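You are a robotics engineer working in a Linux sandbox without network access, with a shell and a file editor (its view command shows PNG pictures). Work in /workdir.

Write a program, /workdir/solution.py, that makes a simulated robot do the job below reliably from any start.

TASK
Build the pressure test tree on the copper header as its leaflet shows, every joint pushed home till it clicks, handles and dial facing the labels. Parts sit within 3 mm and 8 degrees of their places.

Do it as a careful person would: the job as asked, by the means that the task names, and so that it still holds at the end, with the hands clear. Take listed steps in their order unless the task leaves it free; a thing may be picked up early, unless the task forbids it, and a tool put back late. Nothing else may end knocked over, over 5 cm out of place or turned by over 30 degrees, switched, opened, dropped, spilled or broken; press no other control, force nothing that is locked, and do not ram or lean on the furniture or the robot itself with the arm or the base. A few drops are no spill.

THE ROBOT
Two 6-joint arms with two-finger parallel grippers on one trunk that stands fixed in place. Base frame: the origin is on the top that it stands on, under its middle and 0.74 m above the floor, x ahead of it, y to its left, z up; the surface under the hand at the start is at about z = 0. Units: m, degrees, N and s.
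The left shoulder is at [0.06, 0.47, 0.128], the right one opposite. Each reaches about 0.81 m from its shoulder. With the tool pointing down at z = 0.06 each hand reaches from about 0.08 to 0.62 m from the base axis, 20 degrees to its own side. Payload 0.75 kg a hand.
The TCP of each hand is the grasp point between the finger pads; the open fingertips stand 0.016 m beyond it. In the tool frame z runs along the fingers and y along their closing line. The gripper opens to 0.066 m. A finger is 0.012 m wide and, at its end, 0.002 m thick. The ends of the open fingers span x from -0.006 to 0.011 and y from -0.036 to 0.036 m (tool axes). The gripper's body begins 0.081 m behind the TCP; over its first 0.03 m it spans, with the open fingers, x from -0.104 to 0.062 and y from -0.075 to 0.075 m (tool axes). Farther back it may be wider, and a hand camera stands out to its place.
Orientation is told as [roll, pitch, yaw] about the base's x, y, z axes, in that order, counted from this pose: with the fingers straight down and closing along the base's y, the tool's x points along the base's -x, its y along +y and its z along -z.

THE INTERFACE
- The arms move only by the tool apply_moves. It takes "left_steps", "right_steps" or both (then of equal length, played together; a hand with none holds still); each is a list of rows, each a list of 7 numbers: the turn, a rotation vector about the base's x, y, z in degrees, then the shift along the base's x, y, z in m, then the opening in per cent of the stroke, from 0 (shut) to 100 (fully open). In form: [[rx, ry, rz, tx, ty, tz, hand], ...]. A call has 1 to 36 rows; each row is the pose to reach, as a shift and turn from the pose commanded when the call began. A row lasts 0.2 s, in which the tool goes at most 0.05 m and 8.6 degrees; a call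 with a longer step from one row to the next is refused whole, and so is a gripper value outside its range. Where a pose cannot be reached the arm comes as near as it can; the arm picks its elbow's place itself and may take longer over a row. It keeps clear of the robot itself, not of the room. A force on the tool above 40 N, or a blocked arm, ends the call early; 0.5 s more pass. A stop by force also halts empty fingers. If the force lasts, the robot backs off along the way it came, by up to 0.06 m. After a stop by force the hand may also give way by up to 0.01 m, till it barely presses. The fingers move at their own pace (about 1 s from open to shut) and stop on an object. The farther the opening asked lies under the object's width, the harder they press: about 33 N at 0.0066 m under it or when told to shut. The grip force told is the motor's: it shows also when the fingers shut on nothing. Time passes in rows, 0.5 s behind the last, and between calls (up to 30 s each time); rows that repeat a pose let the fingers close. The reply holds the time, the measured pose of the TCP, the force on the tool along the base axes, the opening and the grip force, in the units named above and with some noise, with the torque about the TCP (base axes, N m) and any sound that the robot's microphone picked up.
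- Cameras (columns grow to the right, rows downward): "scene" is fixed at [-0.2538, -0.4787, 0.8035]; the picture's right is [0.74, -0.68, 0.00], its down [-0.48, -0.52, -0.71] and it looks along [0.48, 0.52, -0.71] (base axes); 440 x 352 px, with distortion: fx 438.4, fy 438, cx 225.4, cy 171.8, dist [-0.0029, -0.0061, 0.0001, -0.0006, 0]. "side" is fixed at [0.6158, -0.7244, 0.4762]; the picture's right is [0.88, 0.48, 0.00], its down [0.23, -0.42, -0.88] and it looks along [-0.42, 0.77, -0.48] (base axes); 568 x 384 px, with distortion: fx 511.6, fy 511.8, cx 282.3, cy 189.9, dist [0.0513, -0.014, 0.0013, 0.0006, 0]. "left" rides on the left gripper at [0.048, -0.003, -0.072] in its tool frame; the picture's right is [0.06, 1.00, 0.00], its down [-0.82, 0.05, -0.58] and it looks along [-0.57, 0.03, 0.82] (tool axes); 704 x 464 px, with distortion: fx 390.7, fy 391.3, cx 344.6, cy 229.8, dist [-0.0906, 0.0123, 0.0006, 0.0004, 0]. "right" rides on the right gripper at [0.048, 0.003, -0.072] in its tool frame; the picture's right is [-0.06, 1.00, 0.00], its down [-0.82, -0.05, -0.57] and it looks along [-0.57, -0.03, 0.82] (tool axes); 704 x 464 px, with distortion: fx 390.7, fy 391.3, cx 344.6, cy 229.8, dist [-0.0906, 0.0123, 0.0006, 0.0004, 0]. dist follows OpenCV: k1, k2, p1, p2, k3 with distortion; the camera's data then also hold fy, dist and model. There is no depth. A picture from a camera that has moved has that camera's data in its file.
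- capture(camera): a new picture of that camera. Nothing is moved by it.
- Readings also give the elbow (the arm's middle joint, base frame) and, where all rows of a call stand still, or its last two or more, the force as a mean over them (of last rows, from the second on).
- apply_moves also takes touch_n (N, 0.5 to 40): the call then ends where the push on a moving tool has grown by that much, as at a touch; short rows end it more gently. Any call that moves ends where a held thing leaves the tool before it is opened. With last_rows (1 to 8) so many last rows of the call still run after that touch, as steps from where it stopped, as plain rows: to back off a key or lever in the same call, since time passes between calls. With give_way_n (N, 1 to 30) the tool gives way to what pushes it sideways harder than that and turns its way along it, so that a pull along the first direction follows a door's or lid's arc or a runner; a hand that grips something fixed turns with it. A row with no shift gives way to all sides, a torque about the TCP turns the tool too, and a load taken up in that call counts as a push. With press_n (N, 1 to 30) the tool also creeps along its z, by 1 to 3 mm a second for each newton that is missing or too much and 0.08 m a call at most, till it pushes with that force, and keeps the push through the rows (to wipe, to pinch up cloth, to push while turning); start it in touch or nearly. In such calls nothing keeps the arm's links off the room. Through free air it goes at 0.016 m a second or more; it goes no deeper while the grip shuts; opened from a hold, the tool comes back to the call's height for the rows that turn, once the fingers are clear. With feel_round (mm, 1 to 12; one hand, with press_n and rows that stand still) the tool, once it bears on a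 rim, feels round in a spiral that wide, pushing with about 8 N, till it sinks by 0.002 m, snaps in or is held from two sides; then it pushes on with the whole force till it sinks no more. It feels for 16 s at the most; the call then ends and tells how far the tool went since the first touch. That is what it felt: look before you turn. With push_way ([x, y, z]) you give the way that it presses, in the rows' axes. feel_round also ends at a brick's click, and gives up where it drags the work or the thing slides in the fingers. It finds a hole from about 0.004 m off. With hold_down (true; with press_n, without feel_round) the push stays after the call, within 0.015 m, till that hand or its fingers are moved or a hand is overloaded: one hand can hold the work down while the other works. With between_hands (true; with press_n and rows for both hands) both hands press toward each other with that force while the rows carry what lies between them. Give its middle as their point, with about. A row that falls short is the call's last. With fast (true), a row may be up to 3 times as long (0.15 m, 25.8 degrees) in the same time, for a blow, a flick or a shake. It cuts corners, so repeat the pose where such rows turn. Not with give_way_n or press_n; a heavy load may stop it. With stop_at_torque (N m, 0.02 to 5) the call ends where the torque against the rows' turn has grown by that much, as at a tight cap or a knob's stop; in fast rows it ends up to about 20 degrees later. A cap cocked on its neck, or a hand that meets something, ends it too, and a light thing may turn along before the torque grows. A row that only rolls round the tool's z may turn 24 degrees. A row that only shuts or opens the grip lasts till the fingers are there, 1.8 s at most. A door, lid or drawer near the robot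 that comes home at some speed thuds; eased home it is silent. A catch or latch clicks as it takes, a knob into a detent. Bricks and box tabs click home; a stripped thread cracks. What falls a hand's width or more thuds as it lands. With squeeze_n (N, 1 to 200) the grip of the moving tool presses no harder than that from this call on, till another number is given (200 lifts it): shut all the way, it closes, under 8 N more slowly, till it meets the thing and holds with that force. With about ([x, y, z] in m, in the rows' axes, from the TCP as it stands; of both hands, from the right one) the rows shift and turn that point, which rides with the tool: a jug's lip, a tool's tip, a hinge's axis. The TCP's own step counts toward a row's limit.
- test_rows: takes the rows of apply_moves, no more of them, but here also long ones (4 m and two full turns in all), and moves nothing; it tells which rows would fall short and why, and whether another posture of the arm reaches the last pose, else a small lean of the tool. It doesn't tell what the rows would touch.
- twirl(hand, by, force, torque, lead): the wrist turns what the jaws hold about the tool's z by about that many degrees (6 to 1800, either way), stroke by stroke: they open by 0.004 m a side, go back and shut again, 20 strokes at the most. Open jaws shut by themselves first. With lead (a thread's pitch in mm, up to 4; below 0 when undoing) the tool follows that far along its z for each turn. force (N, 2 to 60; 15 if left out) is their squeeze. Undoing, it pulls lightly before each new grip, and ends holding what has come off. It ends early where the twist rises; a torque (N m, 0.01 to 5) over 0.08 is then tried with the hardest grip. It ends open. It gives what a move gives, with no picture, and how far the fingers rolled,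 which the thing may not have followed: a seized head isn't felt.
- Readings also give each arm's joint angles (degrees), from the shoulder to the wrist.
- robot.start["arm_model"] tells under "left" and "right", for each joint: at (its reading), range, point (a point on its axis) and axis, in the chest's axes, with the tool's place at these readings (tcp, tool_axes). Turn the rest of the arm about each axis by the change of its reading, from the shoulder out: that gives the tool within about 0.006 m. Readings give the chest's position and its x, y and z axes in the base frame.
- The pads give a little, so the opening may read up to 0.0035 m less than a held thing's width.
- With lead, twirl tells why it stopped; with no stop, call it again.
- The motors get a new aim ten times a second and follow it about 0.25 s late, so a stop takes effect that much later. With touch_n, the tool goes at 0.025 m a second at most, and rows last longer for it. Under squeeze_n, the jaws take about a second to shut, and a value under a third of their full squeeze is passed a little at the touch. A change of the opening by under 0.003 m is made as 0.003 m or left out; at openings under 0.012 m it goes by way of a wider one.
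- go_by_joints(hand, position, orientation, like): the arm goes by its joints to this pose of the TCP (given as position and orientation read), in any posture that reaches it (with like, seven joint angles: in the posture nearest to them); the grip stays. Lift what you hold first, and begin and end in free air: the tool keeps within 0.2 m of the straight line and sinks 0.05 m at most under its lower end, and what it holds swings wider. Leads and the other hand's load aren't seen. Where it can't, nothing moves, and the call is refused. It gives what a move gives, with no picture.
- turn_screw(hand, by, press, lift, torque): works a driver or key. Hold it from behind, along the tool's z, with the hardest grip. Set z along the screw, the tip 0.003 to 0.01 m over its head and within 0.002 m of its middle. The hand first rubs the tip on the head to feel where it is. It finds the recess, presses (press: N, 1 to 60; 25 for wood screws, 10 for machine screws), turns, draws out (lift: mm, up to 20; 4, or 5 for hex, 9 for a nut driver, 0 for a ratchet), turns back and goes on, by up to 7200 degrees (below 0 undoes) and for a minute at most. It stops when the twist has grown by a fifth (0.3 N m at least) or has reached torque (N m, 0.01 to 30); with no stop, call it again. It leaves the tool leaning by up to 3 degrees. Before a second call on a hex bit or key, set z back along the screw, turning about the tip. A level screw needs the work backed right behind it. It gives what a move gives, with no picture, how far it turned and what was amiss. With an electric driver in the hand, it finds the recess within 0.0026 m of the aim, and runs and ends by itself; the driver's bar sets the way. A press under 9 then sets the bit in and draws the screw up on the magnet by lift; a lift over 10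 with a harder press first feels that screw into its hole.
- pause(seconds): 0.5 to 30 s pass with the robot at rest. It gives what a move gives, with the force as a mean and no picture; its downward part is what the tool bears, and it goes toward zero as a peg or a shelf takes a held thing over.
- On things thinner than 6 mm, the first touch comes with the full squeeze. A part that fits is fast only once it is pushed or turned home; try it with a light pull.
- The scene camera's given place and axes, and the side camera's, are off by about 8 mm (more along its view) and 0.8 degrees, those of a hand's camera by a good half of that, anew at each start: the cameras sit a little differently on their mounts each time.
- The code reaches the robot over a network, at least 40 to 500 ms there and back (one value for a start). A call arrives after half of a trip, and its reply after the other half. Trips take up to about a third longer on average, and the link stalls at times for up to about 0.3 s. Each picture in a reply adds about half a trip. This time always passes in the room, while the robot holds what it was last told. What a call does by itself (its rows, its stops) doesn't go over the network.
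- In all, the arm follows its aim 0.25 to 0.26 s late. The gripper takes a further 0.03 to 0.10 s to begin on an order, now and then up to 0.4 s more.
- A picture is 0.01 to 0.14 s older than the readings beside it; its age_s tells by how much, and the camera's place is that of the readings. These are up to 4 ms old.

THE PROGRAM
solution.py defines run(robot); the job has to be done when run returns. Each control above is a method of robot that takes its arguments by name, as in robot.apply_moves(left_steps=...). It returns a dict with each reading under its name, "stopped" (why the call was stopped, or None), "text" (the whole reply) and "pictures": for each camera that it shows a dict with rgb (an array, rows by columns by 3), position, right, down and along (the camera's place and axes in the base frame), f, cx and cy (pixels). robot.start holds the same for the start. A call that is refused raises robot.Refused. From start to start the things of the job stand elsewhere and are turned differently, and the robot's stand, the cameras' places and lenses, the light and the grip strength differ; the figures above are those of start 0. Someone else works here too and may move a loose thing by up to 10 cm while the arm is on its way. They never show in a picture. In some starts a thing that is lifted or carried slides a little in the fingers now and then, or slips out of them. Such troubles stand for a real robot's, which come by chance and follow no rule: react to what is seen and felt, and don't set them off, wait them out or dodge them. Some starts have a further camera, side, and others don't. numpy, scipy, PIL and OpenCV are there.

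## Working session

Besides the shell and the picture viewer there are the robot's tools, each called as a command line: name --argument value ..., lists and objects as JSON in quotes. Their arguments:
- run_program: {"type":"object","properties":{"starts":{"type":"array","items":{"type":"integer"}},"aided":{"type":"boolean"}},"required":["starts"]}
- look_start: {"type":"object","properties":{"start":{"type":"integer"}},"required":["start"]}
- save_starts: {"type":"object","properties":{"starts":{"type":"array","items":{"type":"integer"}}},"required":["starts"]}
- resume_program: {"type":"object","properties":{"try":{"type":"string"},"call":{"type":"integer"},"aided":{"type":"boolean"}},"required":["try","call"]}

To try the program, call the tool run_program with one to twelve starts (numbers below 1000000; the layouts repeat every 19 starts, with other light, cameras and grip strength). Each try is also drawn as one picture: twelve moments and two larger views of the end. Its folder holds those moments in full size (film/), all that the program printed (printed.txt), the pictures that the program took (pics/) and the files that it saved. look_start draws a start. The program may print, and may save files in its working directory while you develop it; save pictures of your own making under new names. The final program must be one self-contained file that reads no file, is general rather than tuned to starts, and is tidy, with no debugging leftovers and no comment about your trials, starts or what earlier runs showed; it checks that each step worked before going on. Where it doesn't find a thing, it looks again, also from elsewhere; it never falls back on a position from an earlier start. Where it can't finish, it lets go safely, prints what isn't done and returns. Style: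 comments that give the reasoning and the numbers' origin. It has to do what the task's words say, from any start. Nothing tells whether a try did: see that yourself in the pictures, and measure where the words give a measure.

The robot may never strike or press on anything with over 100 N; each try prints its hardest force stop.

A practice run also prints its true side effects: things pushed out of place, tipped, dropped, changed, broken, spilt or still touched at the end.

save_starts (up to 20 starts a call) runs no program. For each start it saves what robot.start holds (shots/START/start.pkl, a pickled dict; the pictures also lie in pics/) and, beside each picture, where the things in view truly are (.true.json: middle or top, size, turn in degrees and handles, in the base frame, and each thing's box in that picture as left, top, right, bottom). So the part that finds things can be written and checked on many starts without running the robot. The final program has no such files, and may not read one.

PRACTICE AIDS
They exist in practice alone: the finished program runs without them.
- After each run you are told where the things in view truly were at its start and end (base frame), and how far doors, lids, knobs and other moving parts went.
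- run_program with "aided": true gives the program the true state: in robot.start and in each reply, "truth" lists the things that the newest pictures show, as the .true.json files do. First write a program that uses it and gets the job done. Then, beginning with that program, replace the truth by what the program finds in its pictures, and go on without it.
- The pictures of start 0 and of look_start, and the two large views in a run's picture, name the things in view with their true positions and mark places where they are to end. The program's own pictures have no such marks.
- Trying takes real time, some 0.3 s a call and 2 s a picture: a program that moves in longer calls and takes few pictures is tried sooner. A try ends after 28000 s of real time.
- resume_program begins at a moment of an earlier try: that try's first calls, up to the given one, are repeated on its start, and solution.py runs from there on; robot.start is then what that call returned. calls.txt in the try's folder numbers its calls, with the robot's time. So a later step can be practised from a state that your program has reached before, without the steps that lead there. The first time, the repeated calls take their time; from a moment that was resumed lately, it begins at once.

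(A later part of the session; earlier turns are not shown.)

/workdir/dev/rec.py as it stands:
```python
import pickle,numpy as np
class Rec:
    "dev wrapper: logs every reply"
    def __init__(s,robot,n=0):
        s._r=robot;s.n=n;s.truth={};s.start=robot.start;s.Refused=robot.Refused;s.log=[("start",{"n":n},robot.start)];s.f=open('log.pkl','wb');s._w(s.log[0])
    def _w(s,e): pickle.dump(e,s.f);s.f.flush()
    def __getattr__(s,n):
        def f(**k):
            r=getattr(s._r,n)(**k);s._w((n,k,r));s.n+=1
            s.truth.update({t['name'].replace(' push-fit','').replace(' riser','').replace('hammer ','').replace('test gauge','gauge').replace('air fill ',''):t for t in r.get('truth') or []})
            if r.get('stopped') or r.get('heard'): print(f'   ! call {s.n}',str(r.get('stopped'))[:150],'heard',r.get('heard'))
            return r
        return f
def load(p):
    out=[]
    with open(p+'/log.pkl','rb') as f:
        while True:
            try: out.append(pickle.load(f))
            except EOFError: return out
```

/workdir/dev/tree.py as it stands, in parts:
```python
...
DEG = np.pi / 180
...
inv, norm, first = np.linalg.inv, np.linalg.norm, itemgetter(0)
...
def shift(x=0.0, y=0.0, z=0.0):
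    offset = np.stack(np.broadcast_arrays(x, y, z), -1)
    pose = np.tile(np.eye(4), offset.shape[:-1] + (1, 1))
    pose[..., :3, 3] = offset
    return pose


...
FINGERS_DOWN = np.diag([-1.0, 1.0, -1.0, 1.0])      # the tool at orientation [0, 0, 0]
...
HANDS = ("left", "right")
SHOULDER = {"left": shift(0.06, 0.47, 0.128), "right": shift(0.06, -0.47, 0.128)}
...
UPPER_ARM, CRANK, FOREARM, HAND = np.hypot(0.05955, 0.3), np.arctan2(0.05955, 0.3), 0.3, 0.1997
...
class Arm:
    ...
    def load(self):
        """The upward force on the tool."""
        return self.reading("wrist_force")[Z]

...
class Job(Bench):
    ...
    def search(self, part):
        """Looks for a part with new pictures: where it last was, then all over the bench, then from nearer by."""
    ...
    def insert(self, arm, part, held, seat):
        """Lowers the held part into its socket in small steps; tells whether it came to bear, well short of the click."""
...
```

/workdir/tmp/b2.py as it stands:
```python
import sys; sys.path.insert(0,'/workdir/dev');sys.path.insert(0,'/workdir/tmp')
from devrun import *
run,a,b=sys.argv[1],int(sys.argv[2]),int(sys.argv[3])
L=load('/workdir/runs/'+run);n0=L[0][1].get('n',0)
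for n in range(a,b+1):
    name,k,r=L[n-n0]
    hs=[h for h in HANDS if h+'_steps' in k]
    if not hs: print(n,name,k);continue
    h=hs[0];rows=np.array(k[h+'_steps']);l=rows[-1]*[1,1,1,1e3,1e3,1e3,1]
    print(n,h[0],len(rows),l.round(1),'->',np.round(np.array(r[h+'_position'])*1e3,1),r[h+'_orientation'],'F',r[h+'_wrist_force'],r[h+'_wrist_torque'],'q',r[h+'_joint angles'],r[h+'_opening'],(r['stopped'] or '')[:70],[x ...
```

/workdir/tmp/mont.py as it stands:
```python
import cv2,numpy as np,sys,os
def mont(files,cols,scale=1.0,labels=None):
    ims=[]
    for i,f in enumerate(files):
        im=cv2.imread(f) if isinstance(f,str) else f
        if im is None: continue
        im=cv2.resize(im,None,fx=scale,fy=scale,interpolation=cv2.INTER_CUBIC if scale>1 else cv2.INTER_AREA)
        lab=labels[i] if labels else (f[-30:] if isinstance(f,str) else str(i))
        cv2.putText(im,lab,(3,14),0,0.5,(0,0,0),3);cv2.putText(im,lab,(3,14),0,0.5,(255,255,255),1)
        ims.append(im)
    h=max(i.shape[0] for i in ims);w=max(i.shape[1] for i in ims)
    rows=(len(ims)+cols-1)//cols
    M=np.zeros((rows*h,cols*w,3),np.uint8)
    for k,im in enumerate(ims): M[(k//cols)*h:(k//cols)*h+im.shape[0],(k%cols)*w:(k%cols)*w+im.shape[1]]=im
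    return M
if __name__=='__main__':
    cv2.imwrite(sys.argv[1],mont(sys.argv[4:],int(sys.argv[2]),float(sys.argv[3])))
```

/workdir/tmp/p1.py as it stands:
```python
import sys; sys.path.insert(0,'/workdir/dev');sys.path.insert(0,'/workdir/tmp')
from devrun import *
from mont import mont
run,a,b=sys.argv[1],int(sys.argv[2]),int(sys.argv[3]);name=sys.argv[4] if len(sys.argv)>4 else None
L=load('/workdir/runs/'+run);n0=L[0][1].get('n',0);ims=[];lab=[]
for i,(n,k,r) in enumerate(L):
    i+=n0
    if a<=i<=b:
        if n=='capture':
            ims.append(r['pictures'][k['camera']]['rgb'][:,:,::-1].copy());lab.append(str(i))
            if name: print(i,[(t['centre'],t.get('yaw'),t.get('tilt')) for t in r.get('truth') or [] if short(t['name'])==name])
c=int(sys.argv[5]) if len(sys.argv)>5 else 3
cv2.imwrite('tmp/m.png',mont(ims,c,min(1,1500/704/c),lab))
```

```bash
cd /workdir; export OMP_NUM_THREADS=1 OPENBLAS_NUM_THREADS=1; python tmp/b2.py 027_start3 620 640 | cut -c1-330; python tmp/p1.py 027_start25 469 520 "white valve" 3; python tmp/b2.py 027_start25 474 482 | cut -c1-300
```

```text
620 r 36 [  -8.3   67.  -132.4  -53.7  -16.1 -110.   100. ] -> [ 143.6 -311.3  123.5] [3.8, -11.8, 97.3] F [-0.1, 0.5, 1.0] [-0.09, 0.08, 0.03] q [49.7, -36.4, 0.0, 143.1, 12.1, 68.6, -52.1] 0.0656  [] 
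621 r 19 [ -1.2 -12.3 111.9 -18.8 -22.4 -40.8 100. ] -> [ 125.7 -334.1   83.3] [-0.1, -2.2, -149.9] F [0.2, 0.3, 1.2] [-0.05, 0.05, 0.0] q [62.5, -33.1, 0.0, 148.6, 1.3, 66.3, -148.2] 0.0656  [] 
622 capture {'camera': 'right'}
623 r 4 [ -0.    0.4   0.1   1.1  -0.5 -18.6 100. ] -> [ 125.8 -333.9   64.7] [-0.5, -2.7, -149.4] F [0.5, 0.4, 2.0] [-0.08, 0.01, 0.03] q [61.8, -30.3, 0.0, 151.0, 2.0, 61.4, -149.8] 0.0656  [] 
624 r 3 [ -0.1  -0.   -0.3   1.2  -0.8 -13.9 100. ] -> [ 126.3 -334.5   60.6] [-0.5, -2.7, -149.3] F [0.0, -0.6, 0.3] [-0.11, 0.04, 0.03] q [61.5, -29.8, 0.0, 151.5, 2.1, 60.2, -150.2] 0.0656  ['right hand out of reach, approached as far as the arm can: row 2 (row 2: the arm would meet the robo'] 
625 r 3 [ -0.2  -0.1  -0.4   0.9   0.4  -0.  100. ] -> [ 127.  -335.    59.5] [-0.2, -2.9, -149.9] F [-0.4, -0.2, 0.4] [-0.01, 0.04, 0.01] q [61.4, -29.5, 0.0, 151.6, 1.9, 60.2, -149.8] 0.0656  [] 
626 r 4 [  0.2   0.    0.2   0.1   1.2  20.7 100. ] -> [ 125.1 -335.7   76.3] [0.3, -3.4, -149.8] F [-0.5, -0.2, -1.5] [0.12, -0.03, -0.01] q [62.1, -31.5, 0.0, 149.1, 1.7, 65.4, -148.8] 0.0656  [] 
627 r 30 [  -8.5   -4.7 -179.5    7.2    4.2    4.   100. ] -> [ 133.2 -331.9   81.7] [-0.6, 4.6, 31.0] F [-0.2, -0.8, -0.9] [-0.09, 0.04, 0.03] q [59.9, -29.4, 0.0, 146.7, 1.9, 67.0, 28.0] 0.0656  [] 
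628 capture {'camera': 'right'}
629 r 4 [  1.3  -0.8  -0.5  -0.    1.5 -17.  100. ] -> [ 134.2 -327.3   69.2] [0.3, 2.8, 29.9] F [0.3, -0.2, 1.4] [-0.07, 0.06, -0.02] q [60.4, -28.4, 0.0, 148.7, 2.0, 61.9, 29.4] 0.0656  [] 
630 r 4 [  0.   -0.    0.2  -0.6  -1.9 -18.4 100. ] -> [ 134.8 -328.9   50.3] [0.3, 2.7, 29.9] F [0.4, -0.3, 0.1] [-0.07, 0.03, 0.02] q [60.1, -25.8, 0.0, 151.3, 2.0, 56.7, 29.0] 0.0656  [] 
631 capture {'camera': 'right'}
632 r 3 [ -0.   -0.    0.2  -2.7  -2.   -9.1 100. ] -> [ 133.1 -330.    43.4] [0.6, 2.7, 30.5] F [0.4, 0.5, 2.2] [-0.05, 0.02, 0.03] q [60.1, -25.1, 0.0, 152.5, 2.3, 54.8, 28.2] 0.0656  [] 
633 r 3 [ -0.2  -0.1  -0.3  -0.6  -0.8 -10.1 100. ] -> [ 132.4 -330.1   43.1] [0.3, 2.6, 30.4] F [0.4, 0.7, 1.5] [-0.08, 0.06, 0.0] q [60.6, -25.2, 0.0, 152.6, 2.0, 54.7, 29.0] 0.0656  ['right hand out of reach, approached as far as the arm can: row 1 (row 1: the arm would meet the robo'] 
634 r 3 [ -0.    0.1  -0.2   0.2  -1.4   0.  100. ] -> [ 132.5 -330.    42.9] [0.3, 2.5, 30.4] F [0.7, 0.2, 1.1] [-0.05, 0.06, 0.02] q [60.7, -25.1, 0.0, 152.6, 1.9, 54.6, 29.1] 0.0656  [] 
635 r 5 [ -0.    0.2   0.   -0.2  -1.   37.4 100. ] -> [ 130.5 -334.6   76.2] [-0.1, 3.2, 30.6] F [-0.7, -0.3, -1.7] [0.02, -0.04, 0.01] q [60.5, -30.8, 0.0, 148.7, 1.7, 64.9, 29.1] 0.0656  [] 
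636 r 3 [  7.1 -13.8  -0.3 -11.4  -8.2  -0.4 100. ] -> [ 122.9 -338.6   79.1] [-0.7, -10.8, 30.0] F [0.4, 1.7, 0.9] [-0.04, 0.02, -0.02] q [75.7, -42.6, 0.0, 154.9, -9.3, 60.9, 49.7] 0.0656  [] 
637 capture {'camera': 'right'}
638 r 4 [  0.6  -1.5   0.1   0.5  -1.6 -17.6 100. ] -> [ 122.8 -338.6   78.9] [-0.8, -10.9, 30.2] F [0.4, 1.0, 1.1] [-0.05, 0.05, -0.04] q [75.9, -42.6, 0.0, 155.0, -9.5, 60.9, 49.9] 0.0656  ['right hand out of reach, approached as far as the arm can: row 1 (row 1: the arm would meet the robo'] 
639 r 3 [  0.6  -1.5  -0.3  -3.3  -5.   -1.4 100. ] -> [ 122.8 -338.7   78.8] [-0.8, -10.9, 30.2] F [0.4, 0.9, 1.4] [-0.03, 0.06, -0.03] q [75.9, -42.6, 0.0, 155.0, -9.5, 60.9, 49.9] 0.0656  ['right hand out of reach, approached as far as the arm can: row 1 (row 1: the arm would meet the robo'] 
640 r 3 [ -5.6  12.5   0.3  37.   25.5   1.7 100. ] -> [ 157.5 -316.4   79.4] [0.3, 2.6, 30.4] F [-0.5, -1.7, -1.8] [0.1, -0.05, 0.02] q [56.0, -24.9, 0.0, 144.1, 1.6, 63.1, 24.8] 0.0656  [] 
472 [([0.402, 0.251, 0.02], 179.0, 90)]
476 [([0.402, 0.251, 0.02], 179.0, 90)]
485 [([0.402, 0.251, 0.02], 179.0, 90)]
489 [([0.402, 0.251, 0.02], 179.0, 90)]
498 [([0.402, 0.251, 0.02], 179.0, 90)]
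502 [([0.402, 0.251, 0.02], 179.0, 90)]
512 [([0.402, 0.251, 0.02], 179.0, 90)]
516 [([0.402, 0.251, 0.02], 179.0, 90)]
474 l 4 [  0.9  -0.4   0.    2.9   0.6 -19.3  63.6] -> [401.6 212.8  62.6] [-2.2, 14.1, -90.8] F [-0.5, -0.5, 1.2] [0.05, 0.07, -0.03] q [41.3, 26.3, 0.0, 86.1, -9.4, 78.7, -46.6] 0.0421  [] 
475 l 3 [  0.1  -0.2   0.   -1.    5.1 -14.1  63.6] -> [399.1 215.1  50.4] [-2.1, 14.0, -91.0] F [1.2, -1.0, 1.2] [0.02, 0.09, 0.03] q [41.3, 26.6, 0.0, 88.2, -9.6, 76.3, -46.4] 0.0421  [] 
476 capture {'camera': 'left'}
477 l 3 [  0.2  -0.2   0.4   1.1   6.6 -12.   63.6] -> [400.3 221.8  38.2] [-1.9, 14.3, -90.7] F [0.2, -0.3, 1.3] [0.02, 0.06, 0.01] q [40.7, 27.0, 0.0, 90.1, -10.1, 73.9, -46.1] 0.0421  [] 
478 l 3 [-0.1 -0.   0.1 -0.1  2.2 -7.4 63.6] -> [400.3 223.5  31.2] [-1.9, 14.3, -90.6] F [0.1, -0.4, 1.6] [0.08, 0.07, 0.01] q [40.5, 27.5, 0.0, 90.7, -10.2, 72.8, -45.9] 0.0421  [] 
479 l 3 [-0.  -0.1  0.1 -0.1  1.9 -5.2 63.6] -> [400.3 226.7  26. ] [-1.9, 14.3, -90.5] F [1.1, -0.7, -0.5] [0.0, 0.04, -0.01] q [40.2, 27.6, 0.0, 91.7, -10.3, 71.7, -45.9] 0.0421  [] 
480 l 3 [-0.  -0.1  0.  -0.1 -0.  -2.7 63.6] -> [400.5 226.7  25.7] [-1.7, 14.3, -90.6] F [-1.8, -0.1, 12.5] [0.12, 0.38, 0.0] q [40.2, 27.6, 0.0, 91.8, -10.4, 71.5, -45.9] 0.0424  [] 
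481 l 4 [-0.1  0.1  0.   0.1 -5.4 14.4 63.6] -> [399.2 225.2  30.4] [-2.1, 14.7, -90.1] F [-1.8, 1.4, -1.0] [-0.03, -0.02, -0.04] q [40.5, 27.6, 0.0, 90.9, -10.2, 73.0, -45.4] 0.0421  [] 
482 l 6 [ -0.4  -0.1  -0.6   1.  -15.5  47.9  63.6] -> [401.2 210.3  69. ] [-2.9, 15.1, -90.8] F [-0.7, 0.6, -1.3] [-0.03, -0.09, -0.03] q [41.7, 26.9, 0.0, 84.0, -9.6, 81.4, -46.3] 0.0421  [] 
```

View /workdir/tmp/m.png

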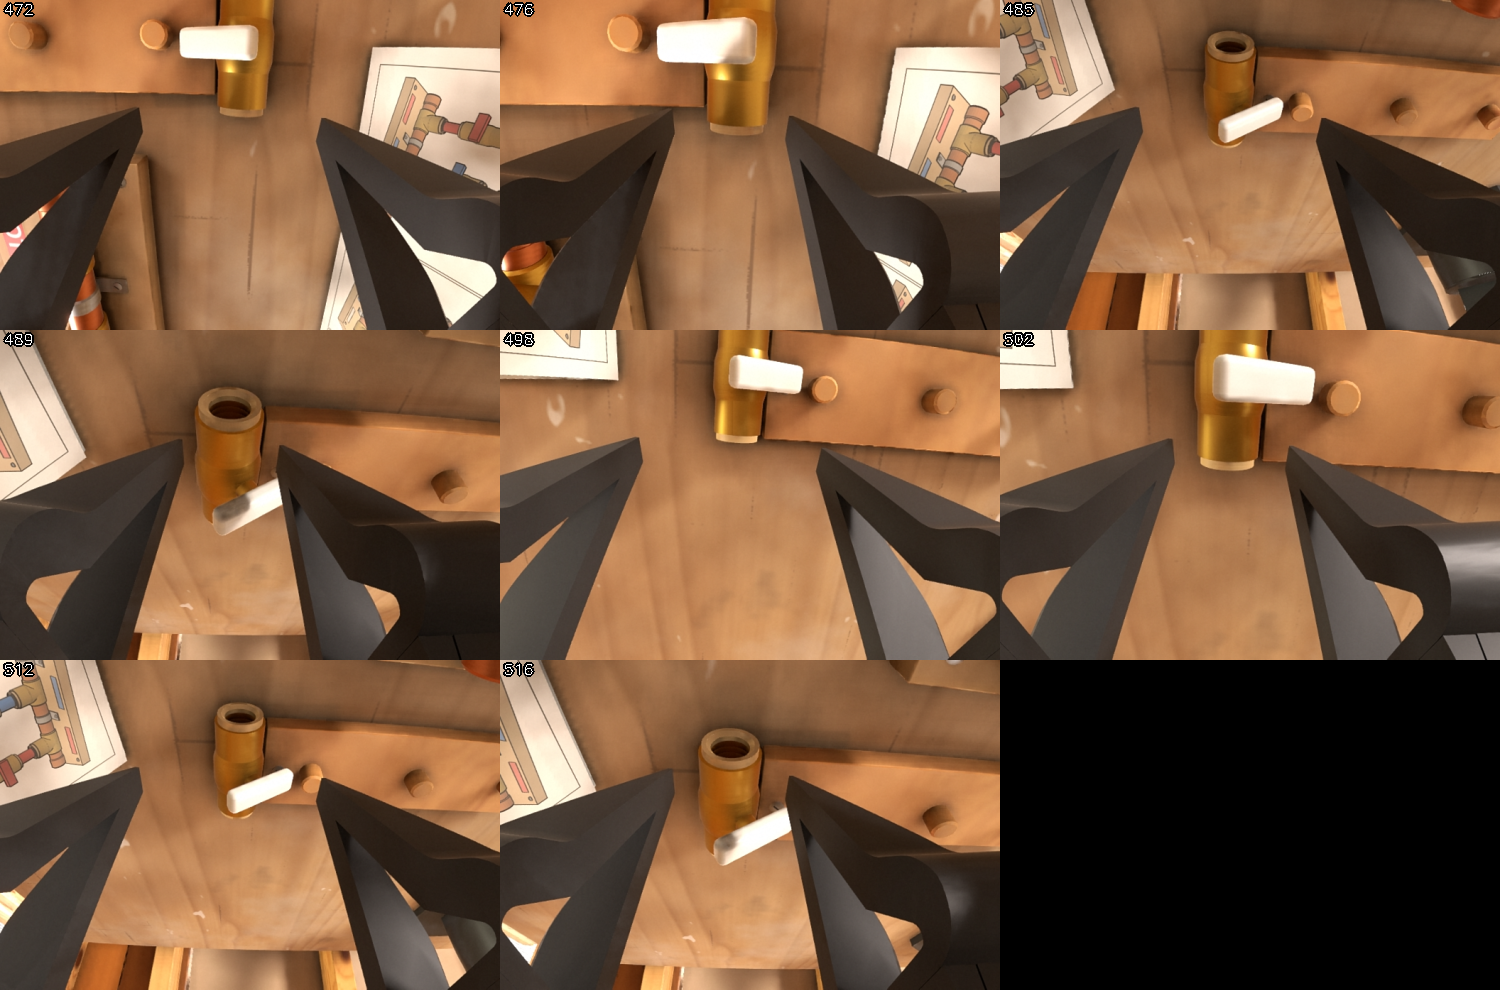

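```bash
cd /workdir; export OMP_NUM_THREADS=1 OPENBLAS_NUM_THREADS=1; cat dev/src/60_search.py; python - <<'EOF'
import sys; sys.path.insert(0,'/workdir/dev')
from devrun import *
import re,glob
L=load('/workdir/runs/027_start3')
for n in (624,633,638): print([x for x in L[n][2]['text'].split('\n') if 'reach' in x])
for d in sorted(glob.glob('/workdir/runs/027_start*')):
    run=d.split('/')[-1]
    n=int(re.search(r'prepared: call (\d+)',open(d+'/log.txt').read()).group(1))
    class U(pickle.Unpickler):
        def persistent_load(s,k): return None if k=='robot' else getattr(tree,k)
    job=U(open(f'{d}/ck_{n}.pkl','rb')).load()
    print(run,{k:(v[1][:2,3]*1e3).round() for k,v in job.fixtures.items() if k!='trunk'})
print([(t['name'],t['centre']) for t in load('/workdir/runs/027_start25')[0][2]['truth']])
EOF
```

```text
# ----------------------------------------------------------------------------------------------------------- search

MAP_CORNER, MAP_STEP, MAP_SIZE = np.array([0, -0.6]), 3 * MM, (210, 420)
MAP_PLACES = np.c_[np.c_[tuple(grid(*map(np.arange, MAP_SIZE)))] * MAP_STEP + MAP_CORNER, np.zeros(np.prod(MAP_SIZE))]


def top_view(views, height, material):
    """The bench from above: the chance of a material at a height. A top at that height shows in all pictures and a
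    side face only in some, so the lower third of the pictures decides."""
    places = MAP_PLACES + [0, 0, height]
    layers = np.full((len(views), len(places)), np.inf, "f4")
    for layer, view in zip(layers, views):
        shown = view.shows(places, 0.5)
        columns, rows = view.lens.project(carry(inv(view.camera), places[shown])).round().astype(int).T
        layer[shown] = material((tone(view.light[rows, columns]) - view.wood)[:, 0])
    count = np.isfinite(layers).sum(0)
    return np.where(count, np.sort(layers, 0)[count // 3, np.arange(len(places))], 0).reshape(MAP_SIZE)


# Both go by warmth beside the bench's: pine has 0.25, brass and copper over 0.6, paper -0.5.
def pine(warmth):
    return np.interp(warmth, [-0.1, 0.3, 0.5, 0.7], [0, 1, 1, 0.5])


def paper(warmth):
    return np.interp(warmth, [-0.35, -0.15], [1, 0])


def find_border(top, corners, heading, skew):
    """The level pose at which a top view has its material to the left of a line of corners (mm) and not to the right,
    and how far that holds (0 to 1)."""
    corners = np.c_[corners, np.zeros(len(corners))] * MM
    probes = []
    for a, b in zip(corners, corners[1:]):
        left, n = np.cross([0, 0, 1], b - a) / norm(b - a), int(norm(b - a) / (25 * MM)) + 1
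        line = a + np.outer((np.arange(n) + 0.5) / n, b - a)
        probes.append(line[:, None] + np.outer([14, 6, 2, -2, -6, -14], left) * MM)
    probes, best = np.concatenate(probes).reshape(-1, 3), shift(0.3, 0.03) @ turn(Z, heading)
    for spans, counts in (((0.26, 0.5, skew), (87, 167, 5)), ((8 * MM, 8 * MM, skew / 2), (17, 17, 17))):
        x, y, yaw = grid(*(np.unique(np.linspace(-span, span, n)) for span, n in zip(spans, counts)))
        poses, scores = shift(x, y) @ best @ turn(Z, yaw), []
        for some in np.array_split(poses, 20):
            cells = ((carry(some, probes)[..., 1::-1] - MAP_CORNER[::-1]) / MAP_STEP).astype("f4")
            values = cv2.remap(top, cells, None, cv2.INTER_LINEAR).reshape(len(some), -1, 2, 3).mean((1, 3))
            scores.append(values[:, 0] - values[:, 1])
        scores = np.concatenate(scores)
        best = poses[scores.argmax()]
    return best, scores.max()


def rectangle(shape):
    (x0, y0, _), (x1, y1, _) = shape.bounds[[0, -1]] / MM
    return [(x0, y0), (x1, y0), (x1, y1), (x0, y1), (x0, y0)]


def probe(view, maps, materials, wanted, seen):
    """For each row of points in the camera's axes, the share that shows one of the materials (or, unwanted, none).

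    A third of the unwanted points may show it, as those that lie before or behind the part do.
    """
    index = np.clip(view.lens.project(seen) + 1, 0, view.lens.size - 1).astype(int) // 2
    share = sum(maps[material][index[..., 1], index[..., 0]].mean(-1) for material in materials) / 255
    return share if wanted else np.minimum(1.5 * (1 - share), 1)


def guess_poses(view, maps, part):
    """The likeliest poses of a part in one picture, with their scores.

    Each way in which it can rest is tried at every heading, wherever the colour of its first probes shows.
    """
    (colour,), keys, _ = part.probes[0]
    rows, columns = np.nonzero(cv2.blur(maps[colour], (2, 2)) > 127)
    if not len(rows):
        return []
    to_camera, kept = inv(view.camera), []
    for rests in part.kind.rests:
        found = []
        for rest in rests:
            turned = turn(Z, around(12)) @ rest
            key = carry(turned, keys).mean(1)
            seeds = view.on_level(2 * np.c_[columns, rows], key[0, Z])
            seeds = seeds[(norm(seeds - view.camera[:3, 3], axis=1) < 0.45) & (seeds[:, X] < 0.6)]
            seeds = seeds[np.unique((seeds[:, :2] // (4 * MM)) @ [1000, 1], return_index=True)[1]]
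            seed, yaw = grid(np.arange(len(seeds)), np.arange(len(turned)))
            scores, seen = np.ones(len(seed)), carry(to_camera, seeds).astype("f4")
            for materials, points, wanted in part.probes[::-1]:
                offsets = ((carry(turned, points) - key[:, None]) @ to_camera[:3, :3].T).astype("f4")
                share = probe(view, maps, materials, wanted, seen[seed, None] + offsets[yaw])
                seed, yaw, scores = (a[share > 0.2] for a in (seed, yaw, scores * abs(share) ** (1 / len(part.probes))))
            found += [(scores[i], shift(*(seeds[seed[i]] - key[yaw[i]])) @ turned[yaw[i]]) for i in np.argsort(-scores)[:300]]
        found.sort(key=lambda guess: -guess[0])
        for _ in range(5):
            if found and found[0][0] > 0.35:
                kept.append(found[0])
                again = part.alike(np.array([pose for _, pose in found]), found[0][1])
                found = [guess for guess, same in zip(found, again) if not same]
    return kept


def propped(part, pose, view):
    """The pose, and those that look the same in this picture but lie on or lean against something."""
    middle = part.middle(pose)
    ray = view.camera[:3, 3] - middle
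    rise, tilt = grid(np.array([0, 6, 12, 19, 27, 36]) * MM, np.array([0, -15, 15, -30, 30]) * DEG)
    tilts = shift(0 * tilt)
    tilts[:, :3, :3] = Rotation.from_rotvec(np.outer(tilt, np.cross(pose[:3, Z], UP))).as_matrix()
    return shift(*(middle + np.outer(rise, ray / ray[Z])).T) @ tilts @ shift(*-middle) @ pose


def rank_guesses(part, views, maps):
    """Guesses (pose and picture) from all pictures, first those that the other pictures bear out."""
    guesses = [(score, pose, view) for view, own in zip(views, maps) for score, pose in guess_poses(view, own, part)]
    if not guesses:
        return []
    poses, total, count = np.array([propped(part, *guess[1:]) for guess in guesses]), 0, 1
    for view, own in zip(views, maps):
        shares = [probe(view, own, materials, wanted, carry(inv(view.camera) @ poses, points))
                  for materials, points, wanted in part.probes]
        shown = view.shows(part.middle(poses[:, :1]))
        total, count = total + shown * abs(np.prod(shares, 0)) ** (1 / len(shares)), count + shown
    ranks = np.array([guess[:1] for guess in guesses]) * (0.2 + total / count)
    ranks[:, 1:] *= 0.85                            # most things lie flat on the bench
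    return [(poses[i, ranks[i].argmax()], guesses[i][2]) for i in np.argsort(-ranks.max(1))]


def views_of(point, views, given, count):
    """The given view, and others that show the point from directions as different as may be."""
    def direction(view):
        return (point - view.camera[:3, 3]) / norm(point - view.camera[:3, 3])

    showing, chosen = [view for view in views if view.shows(point) and view is not given], [given]
    while showing and len(chosen) < count:
        apart = [min(norm(direction(view) - direction(other)) for other in chosen) - 2 * norm(point - view.camera[:3, 3])
                 for view in showing]
        chosen.append(showing.pop(int(np.argmax(apart))))
    return chosen


def match(views, shape, pose, others):
    """How well the colours in the pictures suit the shape at this pose, and how much of it they show."""
    matches, shares = np.transpose([view.colour_match(view.staged([(shape, pose), *others])) for view in views])
    return matches @ shares / (shares.sum() + 1e-9), shares.sum()


def rests_freely(part, pose, others):
    """Whether a part could be there: on or near the bench, and not inside anything. The block has holes for pipes."""
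    skin = carry(pose, part.shape.skin)
    standing = part.kind is PIPE and pose[Z, Z] > 0.9
    return -5 * MM < skin[:, Z].min() < 70 * MM and all(
        shape.distance(carry(inv(at), skin)).min() > -(3 if shape is LEAFLET else 7) * MM
        for shape, at in others if not (standing and shape is PIPE_BLOCK))


def mark_down(views, pose):
    """A pipe's pose, told with the end as its lower that has the dark depth mark near it."""
    dips = np.zeros(2)
    for view, end in product(views, (0, 1)):
        to_camera = inv(view.camera) @ (pose @ PIPE.end_for_end if end else pose)
        eye = inv(to_camera)[:2, 3]
        line = np.c_[np.tile(8 * MM * eye / norm(eye), (33, 1)), (JOINT_DEPTH + np.linspace(-6, 6, 33)) * MM]
        if view.shows(carry(pose, on_axis(15, 57))).all():
            brightness = tone(view.sample(view.lens.project(carry(to_camera, line))[None])[0])[:, 2]
            dips[end] += (np.minimum(brightness[:-12], brightness[12:]) - brightness[6:-6]).max()
    return pose @ PIPE.end_for_end if dips[1] > dips[0] else pose


def find_part(part, views, maps, others, enough, hints=()):
    """The part's pose, or None. A guess from one picture counts only as far as outline and colours fit in several."""
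    best, tried = None, []
    hinted = [(pose, view) for pose in hints for view in [view for view in views if view.shows(part.middle(pose))][:1]]
    for guess, view in hinted + rank_guesses(part, views, maps):
        if len(tried) >= 40 or enough > 0.65:
            break
        if sum(part.alike(guess, other) for other in tried) >= 2:
            continue
        tried.append(guess)
        pose, _, found, _ = fit_outline([view], part.shape, guess, trust(guess, 9 * DEG, 6 * MM, part.kind.middle), others)
        if found < 0.4:
            continue
        several = views_of(part.middle(pose), views, view, 4)
        pose, _, found, _ = fit_outline(several, part.shape, pose, trust(pose, 9 * DEG, 6 * MM, part.kind.middle), others)
        colours, shown = match(several, part.shape, pose, others)
        score = found * np.sqrt(colours) * min(1, shown / 1.5)
        if score > enough and rests_freely(part, pose, others):
            best, enough = pose, score
    return mark_down(views, best) if best is not None and part.kind is PIPE and abs(best[Z, Z]) < 0.9 else best


["right hand out of reach, approached as far as the arm can: row 2 (row 2: the arm would meet the robot's body; short by 0.01 m and 0.0 degrees)"]
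["right hand out of reach, approached as far as the arm can: row 1 (row 1: the arm would meet the robot's body; short by 0.005 m and 0.0 degrees)"]
["right hand out of reach, approached as far as the arm can: row 1 (row 1: the arm would meet the robot's body; short by 0.006 m and 1.0 degrees)"]
027_start1 {'header': array([303.,  98.]), 'block': array([ 291., -127.]), 'strip': array([296., 297.]), 'leaflet': array([482.,  69.])}
027_start12 {'header': array([301.,   1.]), 'block': array([ 291., -223.]), 'strip': array([291., 204.]), 'leaflet': array([471.,  67.])}
027_start18 {'header': array([303., -51.]), 'block': array([ 293., -276.]), 'strip': array([293., 151.]), 'leaflet': array([497., -49.])}Traceback (most recent call last):
  File "<stdin>", line 8, in <module>
AttributeError: 'NoneType' object has no attribute 'group'
```

```bash
cd /workdir; export OMP_NUM_THREADS=1 OPENBLAS_NUM_THREADS=1; python - <<'EOF'
import sys; sys.path.insert(0,'/workdir/dev')
from devrun import *
import re,glob
for d in sorted(glob.glob('/workdir/runs/02[5-7]_start*')):
    run=d.split('/')[-1]
    try: n=int(re.search(r'prepared: call (\d+)',open(d+'/log.txt').read()).group(1))
    except Exception: print(run,'-');continue
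    class U(pickle.Unpickler):
        def persistent_load(s,k): return None if k=='robot' else getattr(tree,k)
    job=U(open(f'{d}/ck_{n}.pkl','rb')).load()
    h=job.header[:2,3]*1e3
    print(run,h.round(),{k:(v[1][:2,3]*1e3-h).round() for k,v in job.fixtures.items() if k not in('trunk','header')})
print([(t['name'],t['centre']) for t in load('/workdir/runs/027_start25')[0][2]['truth']])
EOF
cat runs/027_start2/log.txt | head; ls runs/027_start2 | head
```

```text
025_start21 -
026_start0 -
026_start24 -
026_start29 -
026_start8 -
027_start1 [303.  98.] {'block': array([ -11., -225.]), 'strip': array([ -7., 199.]), 'leaflet': array([180., -29.])}
027_start12 [301.   1.] {'block': array([ -10., -225.]), 'strip': array([-10., 202.]), 'leaflet': array([171.,  66.])}
027_start18 [303. -51.] {'block': array([ -10., -225.]), 'strip': array([-10., 202.]), 'leaflet': array([193.,   2.])}
027_start2 -
027_start25 [301.  53.] {'block': array([  -8., -224.]), 'strip': array([-21., 201.]), 'leaflet': array([181.,  -1.])}
027_start29 [299.  -2.] {'block': array([ -11., -225.]), 'strip': array([ -9., 204.]), 'leaflet': array([186., -31.])}
027_start3 [303.  53.] {'block': array([  -9., -225.]), 'strip': array([-11., 201.]), 'leaflet': array([195.,   6.])}
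027_start31 [301.  -2.] {'block': array([ -10., -224.]), 'strip': array([-10., 203.]), 'leaflet': array([170.,  68.])}
027_start4 [296. -51.] {'block': array([  -8., -225.]), 'strip': array([-11., 203.]), 'leaflet': array([196.,   5.])}
027_start6 [301.  54.] {'block': array([  -8., -224.]), 'strip': array([-12., 203.]), 'leaflet': array([182.,   7.])}
027_start7 [299.  98.] {'block': array([  -9., -225.]), 'strip': array([  6., 204.]), 'leaflet': array([141.,  89.])}
027_start8 [310. 101.] {'block': array([ -10., -227.]), 'strip': array([ -9., 197.]), 'leaflet': array([147., -65.])}
[('red riser pipe', [0.29, -0.142, 0.036]), ('red push-fit valve', [0.167, 0.1, 0.02]), ('hammer arrestor', [0.34, -0.272, 0.013]), ('blue riser pipe', [0.22, -0.142, 0.036]), ('blue push-fit valve', [0.106, 0.27, 0.02]), ('test gauge', [0.254, -0.282, 0.011]), ('white riser pipe', [0.36, -0.142, 0.036]), ('white push-fit valve', [0.402, 0.251, 0.02]), ('air fill nipple', [0.218, -0.012, 0.011]), ('shower lever', [0.43, -0.438, 0.018]), ('shower trim plate', [0.285, -0.43, 0.017]), ('pressure test tree leaflet', [0.574, 0.045, 0.133]), ('shower valve leaflet', [0.589, -0.67, 0.133])]
STUCK the header was not found
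== end: call 122 t=252 cpu=5
home [False, False, False, False, False, False, False, False, False]
calls.txt
ck_122.pkl
film
film.png
log.pkl
log.txt
pics
printed.txt
solution.py
```

```bash
cd /workdir; export OMP_NUM_THREADS=1 OPENBLAS_NUM_THREADS=1; cat > tmp/r1.py <<'EOF'
import sys; sys.path.insert(0,'/workdir/dev')
from devrun import *
import re,glob
ok=[];bad=[]
for d in sorted(glob.glob('/workdir/runs/02[0-9]_start*')):
    try: L=load(d)
    except Exception as e: continue
    for i,(n,k,r) in enumerate(L):
        if n!='apply_moves': continue
        h=[h for h in HANDS if h+'_steps' in k][0]
        P=shift(*r[h+'_position']);P[:3,:3]=Rotation.from_euler('xyz',np.array(r[h+'_orientation'])*DEG).as_matrix();P=P@FINGERS_DOWN
        s=SHOULDER[h][:3,3];w=P[:3,3]-HAND*P[:3,Z];m=P[:3,3]-.1*P[:3,Z]
        row=(d[-11:],i,h[0],*(np.r_[norm((P[:3,3]-s)[:2]),norm((m-s)[:2]),norm(m-s),norm(w-s),P[:3,3]]*1e3).round(),r[h+'_joint angles'][3])
        t=[x for x in r['text'].split('\n') if 'would meet' in x]
        (bad if t else ok).append(row+(t[0][60:130],) if t else row)
for b in bad: print(*b)
print()
for b in sorted(ok,key=lambda r:r[4])[:25]: print(*b)
EOF
python tmp/r1.py
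```

```text
024_start21 150 l 67.0 106.0 156.0 251.0 74.0 536.0 154.0 142.3 w 1 (row 1: the arm would meet the robot's body; short by 0.011 m and 
/027_start3 624 r 151.0 154.0 158.0 206.0 126.0 -334.0 61.0 151.5 ow 2 (row 2: the arm would meet the robot's body; short by 0.01 m and 
/027_start3 633 r 158.0 161.0 162.0 201.0 132.0 -330.0 43.0 152.6 ow 1 (row 1: the arm would meet the robot's body; short by 0.005 m and
/027_start3 638 r 146.0 131.0 140.0 189.0 123.0 -339.0 79.0 155.0 ow 1 (row 1: the arm would meet the robot's body; short by 0.006 m and
/027_start3 639 r 146.0 131.0 140.0 189.0 123.0 -339.0 79.0 155.0 ow 1 (row 1: the arm would meet the robot's body; short by 0.003 m and

027_start12 34 r 109.0 59.0 217.0 295.0 168.0 -470.0 253.0 132.9
023_start21 142 l 126.0 61.0 174.0 238.0 123.0 361.0 218.0 145.0
024_start21 121 r 128.0 67.0 210.0 277.0 109.0 -352.0 250.0 136.8
027_start18 30 r 48.0 77.0 195.0 294.0 85.0 -430.0 212.0 133.1
026_start24 35 r 135.0 82.0 177.0 242.0 190.0 -431.0 201.0 144.1
/027_start4 35 r 137.0 83.0 175.0 239.0 191.0 -429.0 198.0 144.7
/027_start7 35 r 137.0 84.0 179.0 244.0 191.0 -429.0 202.0 143.6
/027_start6 34 r 136.0 85.0 178.0 244.0 189.0 -427.0 200.0 143.8
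/027_start2 34 r 138.0 86.0 179.0 244.0 191.0 -428.0 200.0 143.6
027_start31 31 r 139.0 86.0 181.0 246.0 192.0 -428.0 203.0 143.3
027_start29 699 r 101.0 91.0 239.0 327.0 145.0 -416.0 258.0 125.9
/027_start2 33 r 145.0 102.0 204.0 273.0 193.0 -414.0 216.0 137.8
027_start29 771 r 113.0 104.0 171.0 254.0 140.0 -390.0 165.0 141.7
/027_start6 33 r 146.0 104.0 204.0 272.0 194.0 -411.0 215.0 137.9
024_start21 149 l 68.0 106.0 156.0 252.0 75.0 536.0 154.0 142.2
024_start21 117 r 130.0 115.0 234.0 318.0 184.0 -509.0 235.0 127.8
024_start21 178 r 160.0 121.0 187.0 248.0 217.0 -443.0 178.0 142.9
/027_start4 781 r 100.0 122.0 246.0 342.0 36.0 -373.0 246.0 122.6
/027_start4 772 l 141.0 125.0 262.0 346.0 180.0 396.0 262.0 121.6
/027_start3 636 r 146.0 131.0 140.0 189.0 123.0 -339.0 79.0 154.9
027_start29 732 l 158.0 132.0 200.0 266.0 164.0 351.0 191.0 139.2
024_start21 141 l 209.0 142.0 169.0 183.0 45.0 262.0 145.0 156.0
027_start29 39 r 147.0 146.0 258.0 342.0 191.0 -403.0 248.0 122.5
026_start29 38 r 148.0 147.0 258.0 342.0 192.0 -403.0 248.0 122.4
027_start18 751 r 183.0 150.0 158.0 186.0 161.0 -317.0 84.0 155.5
```

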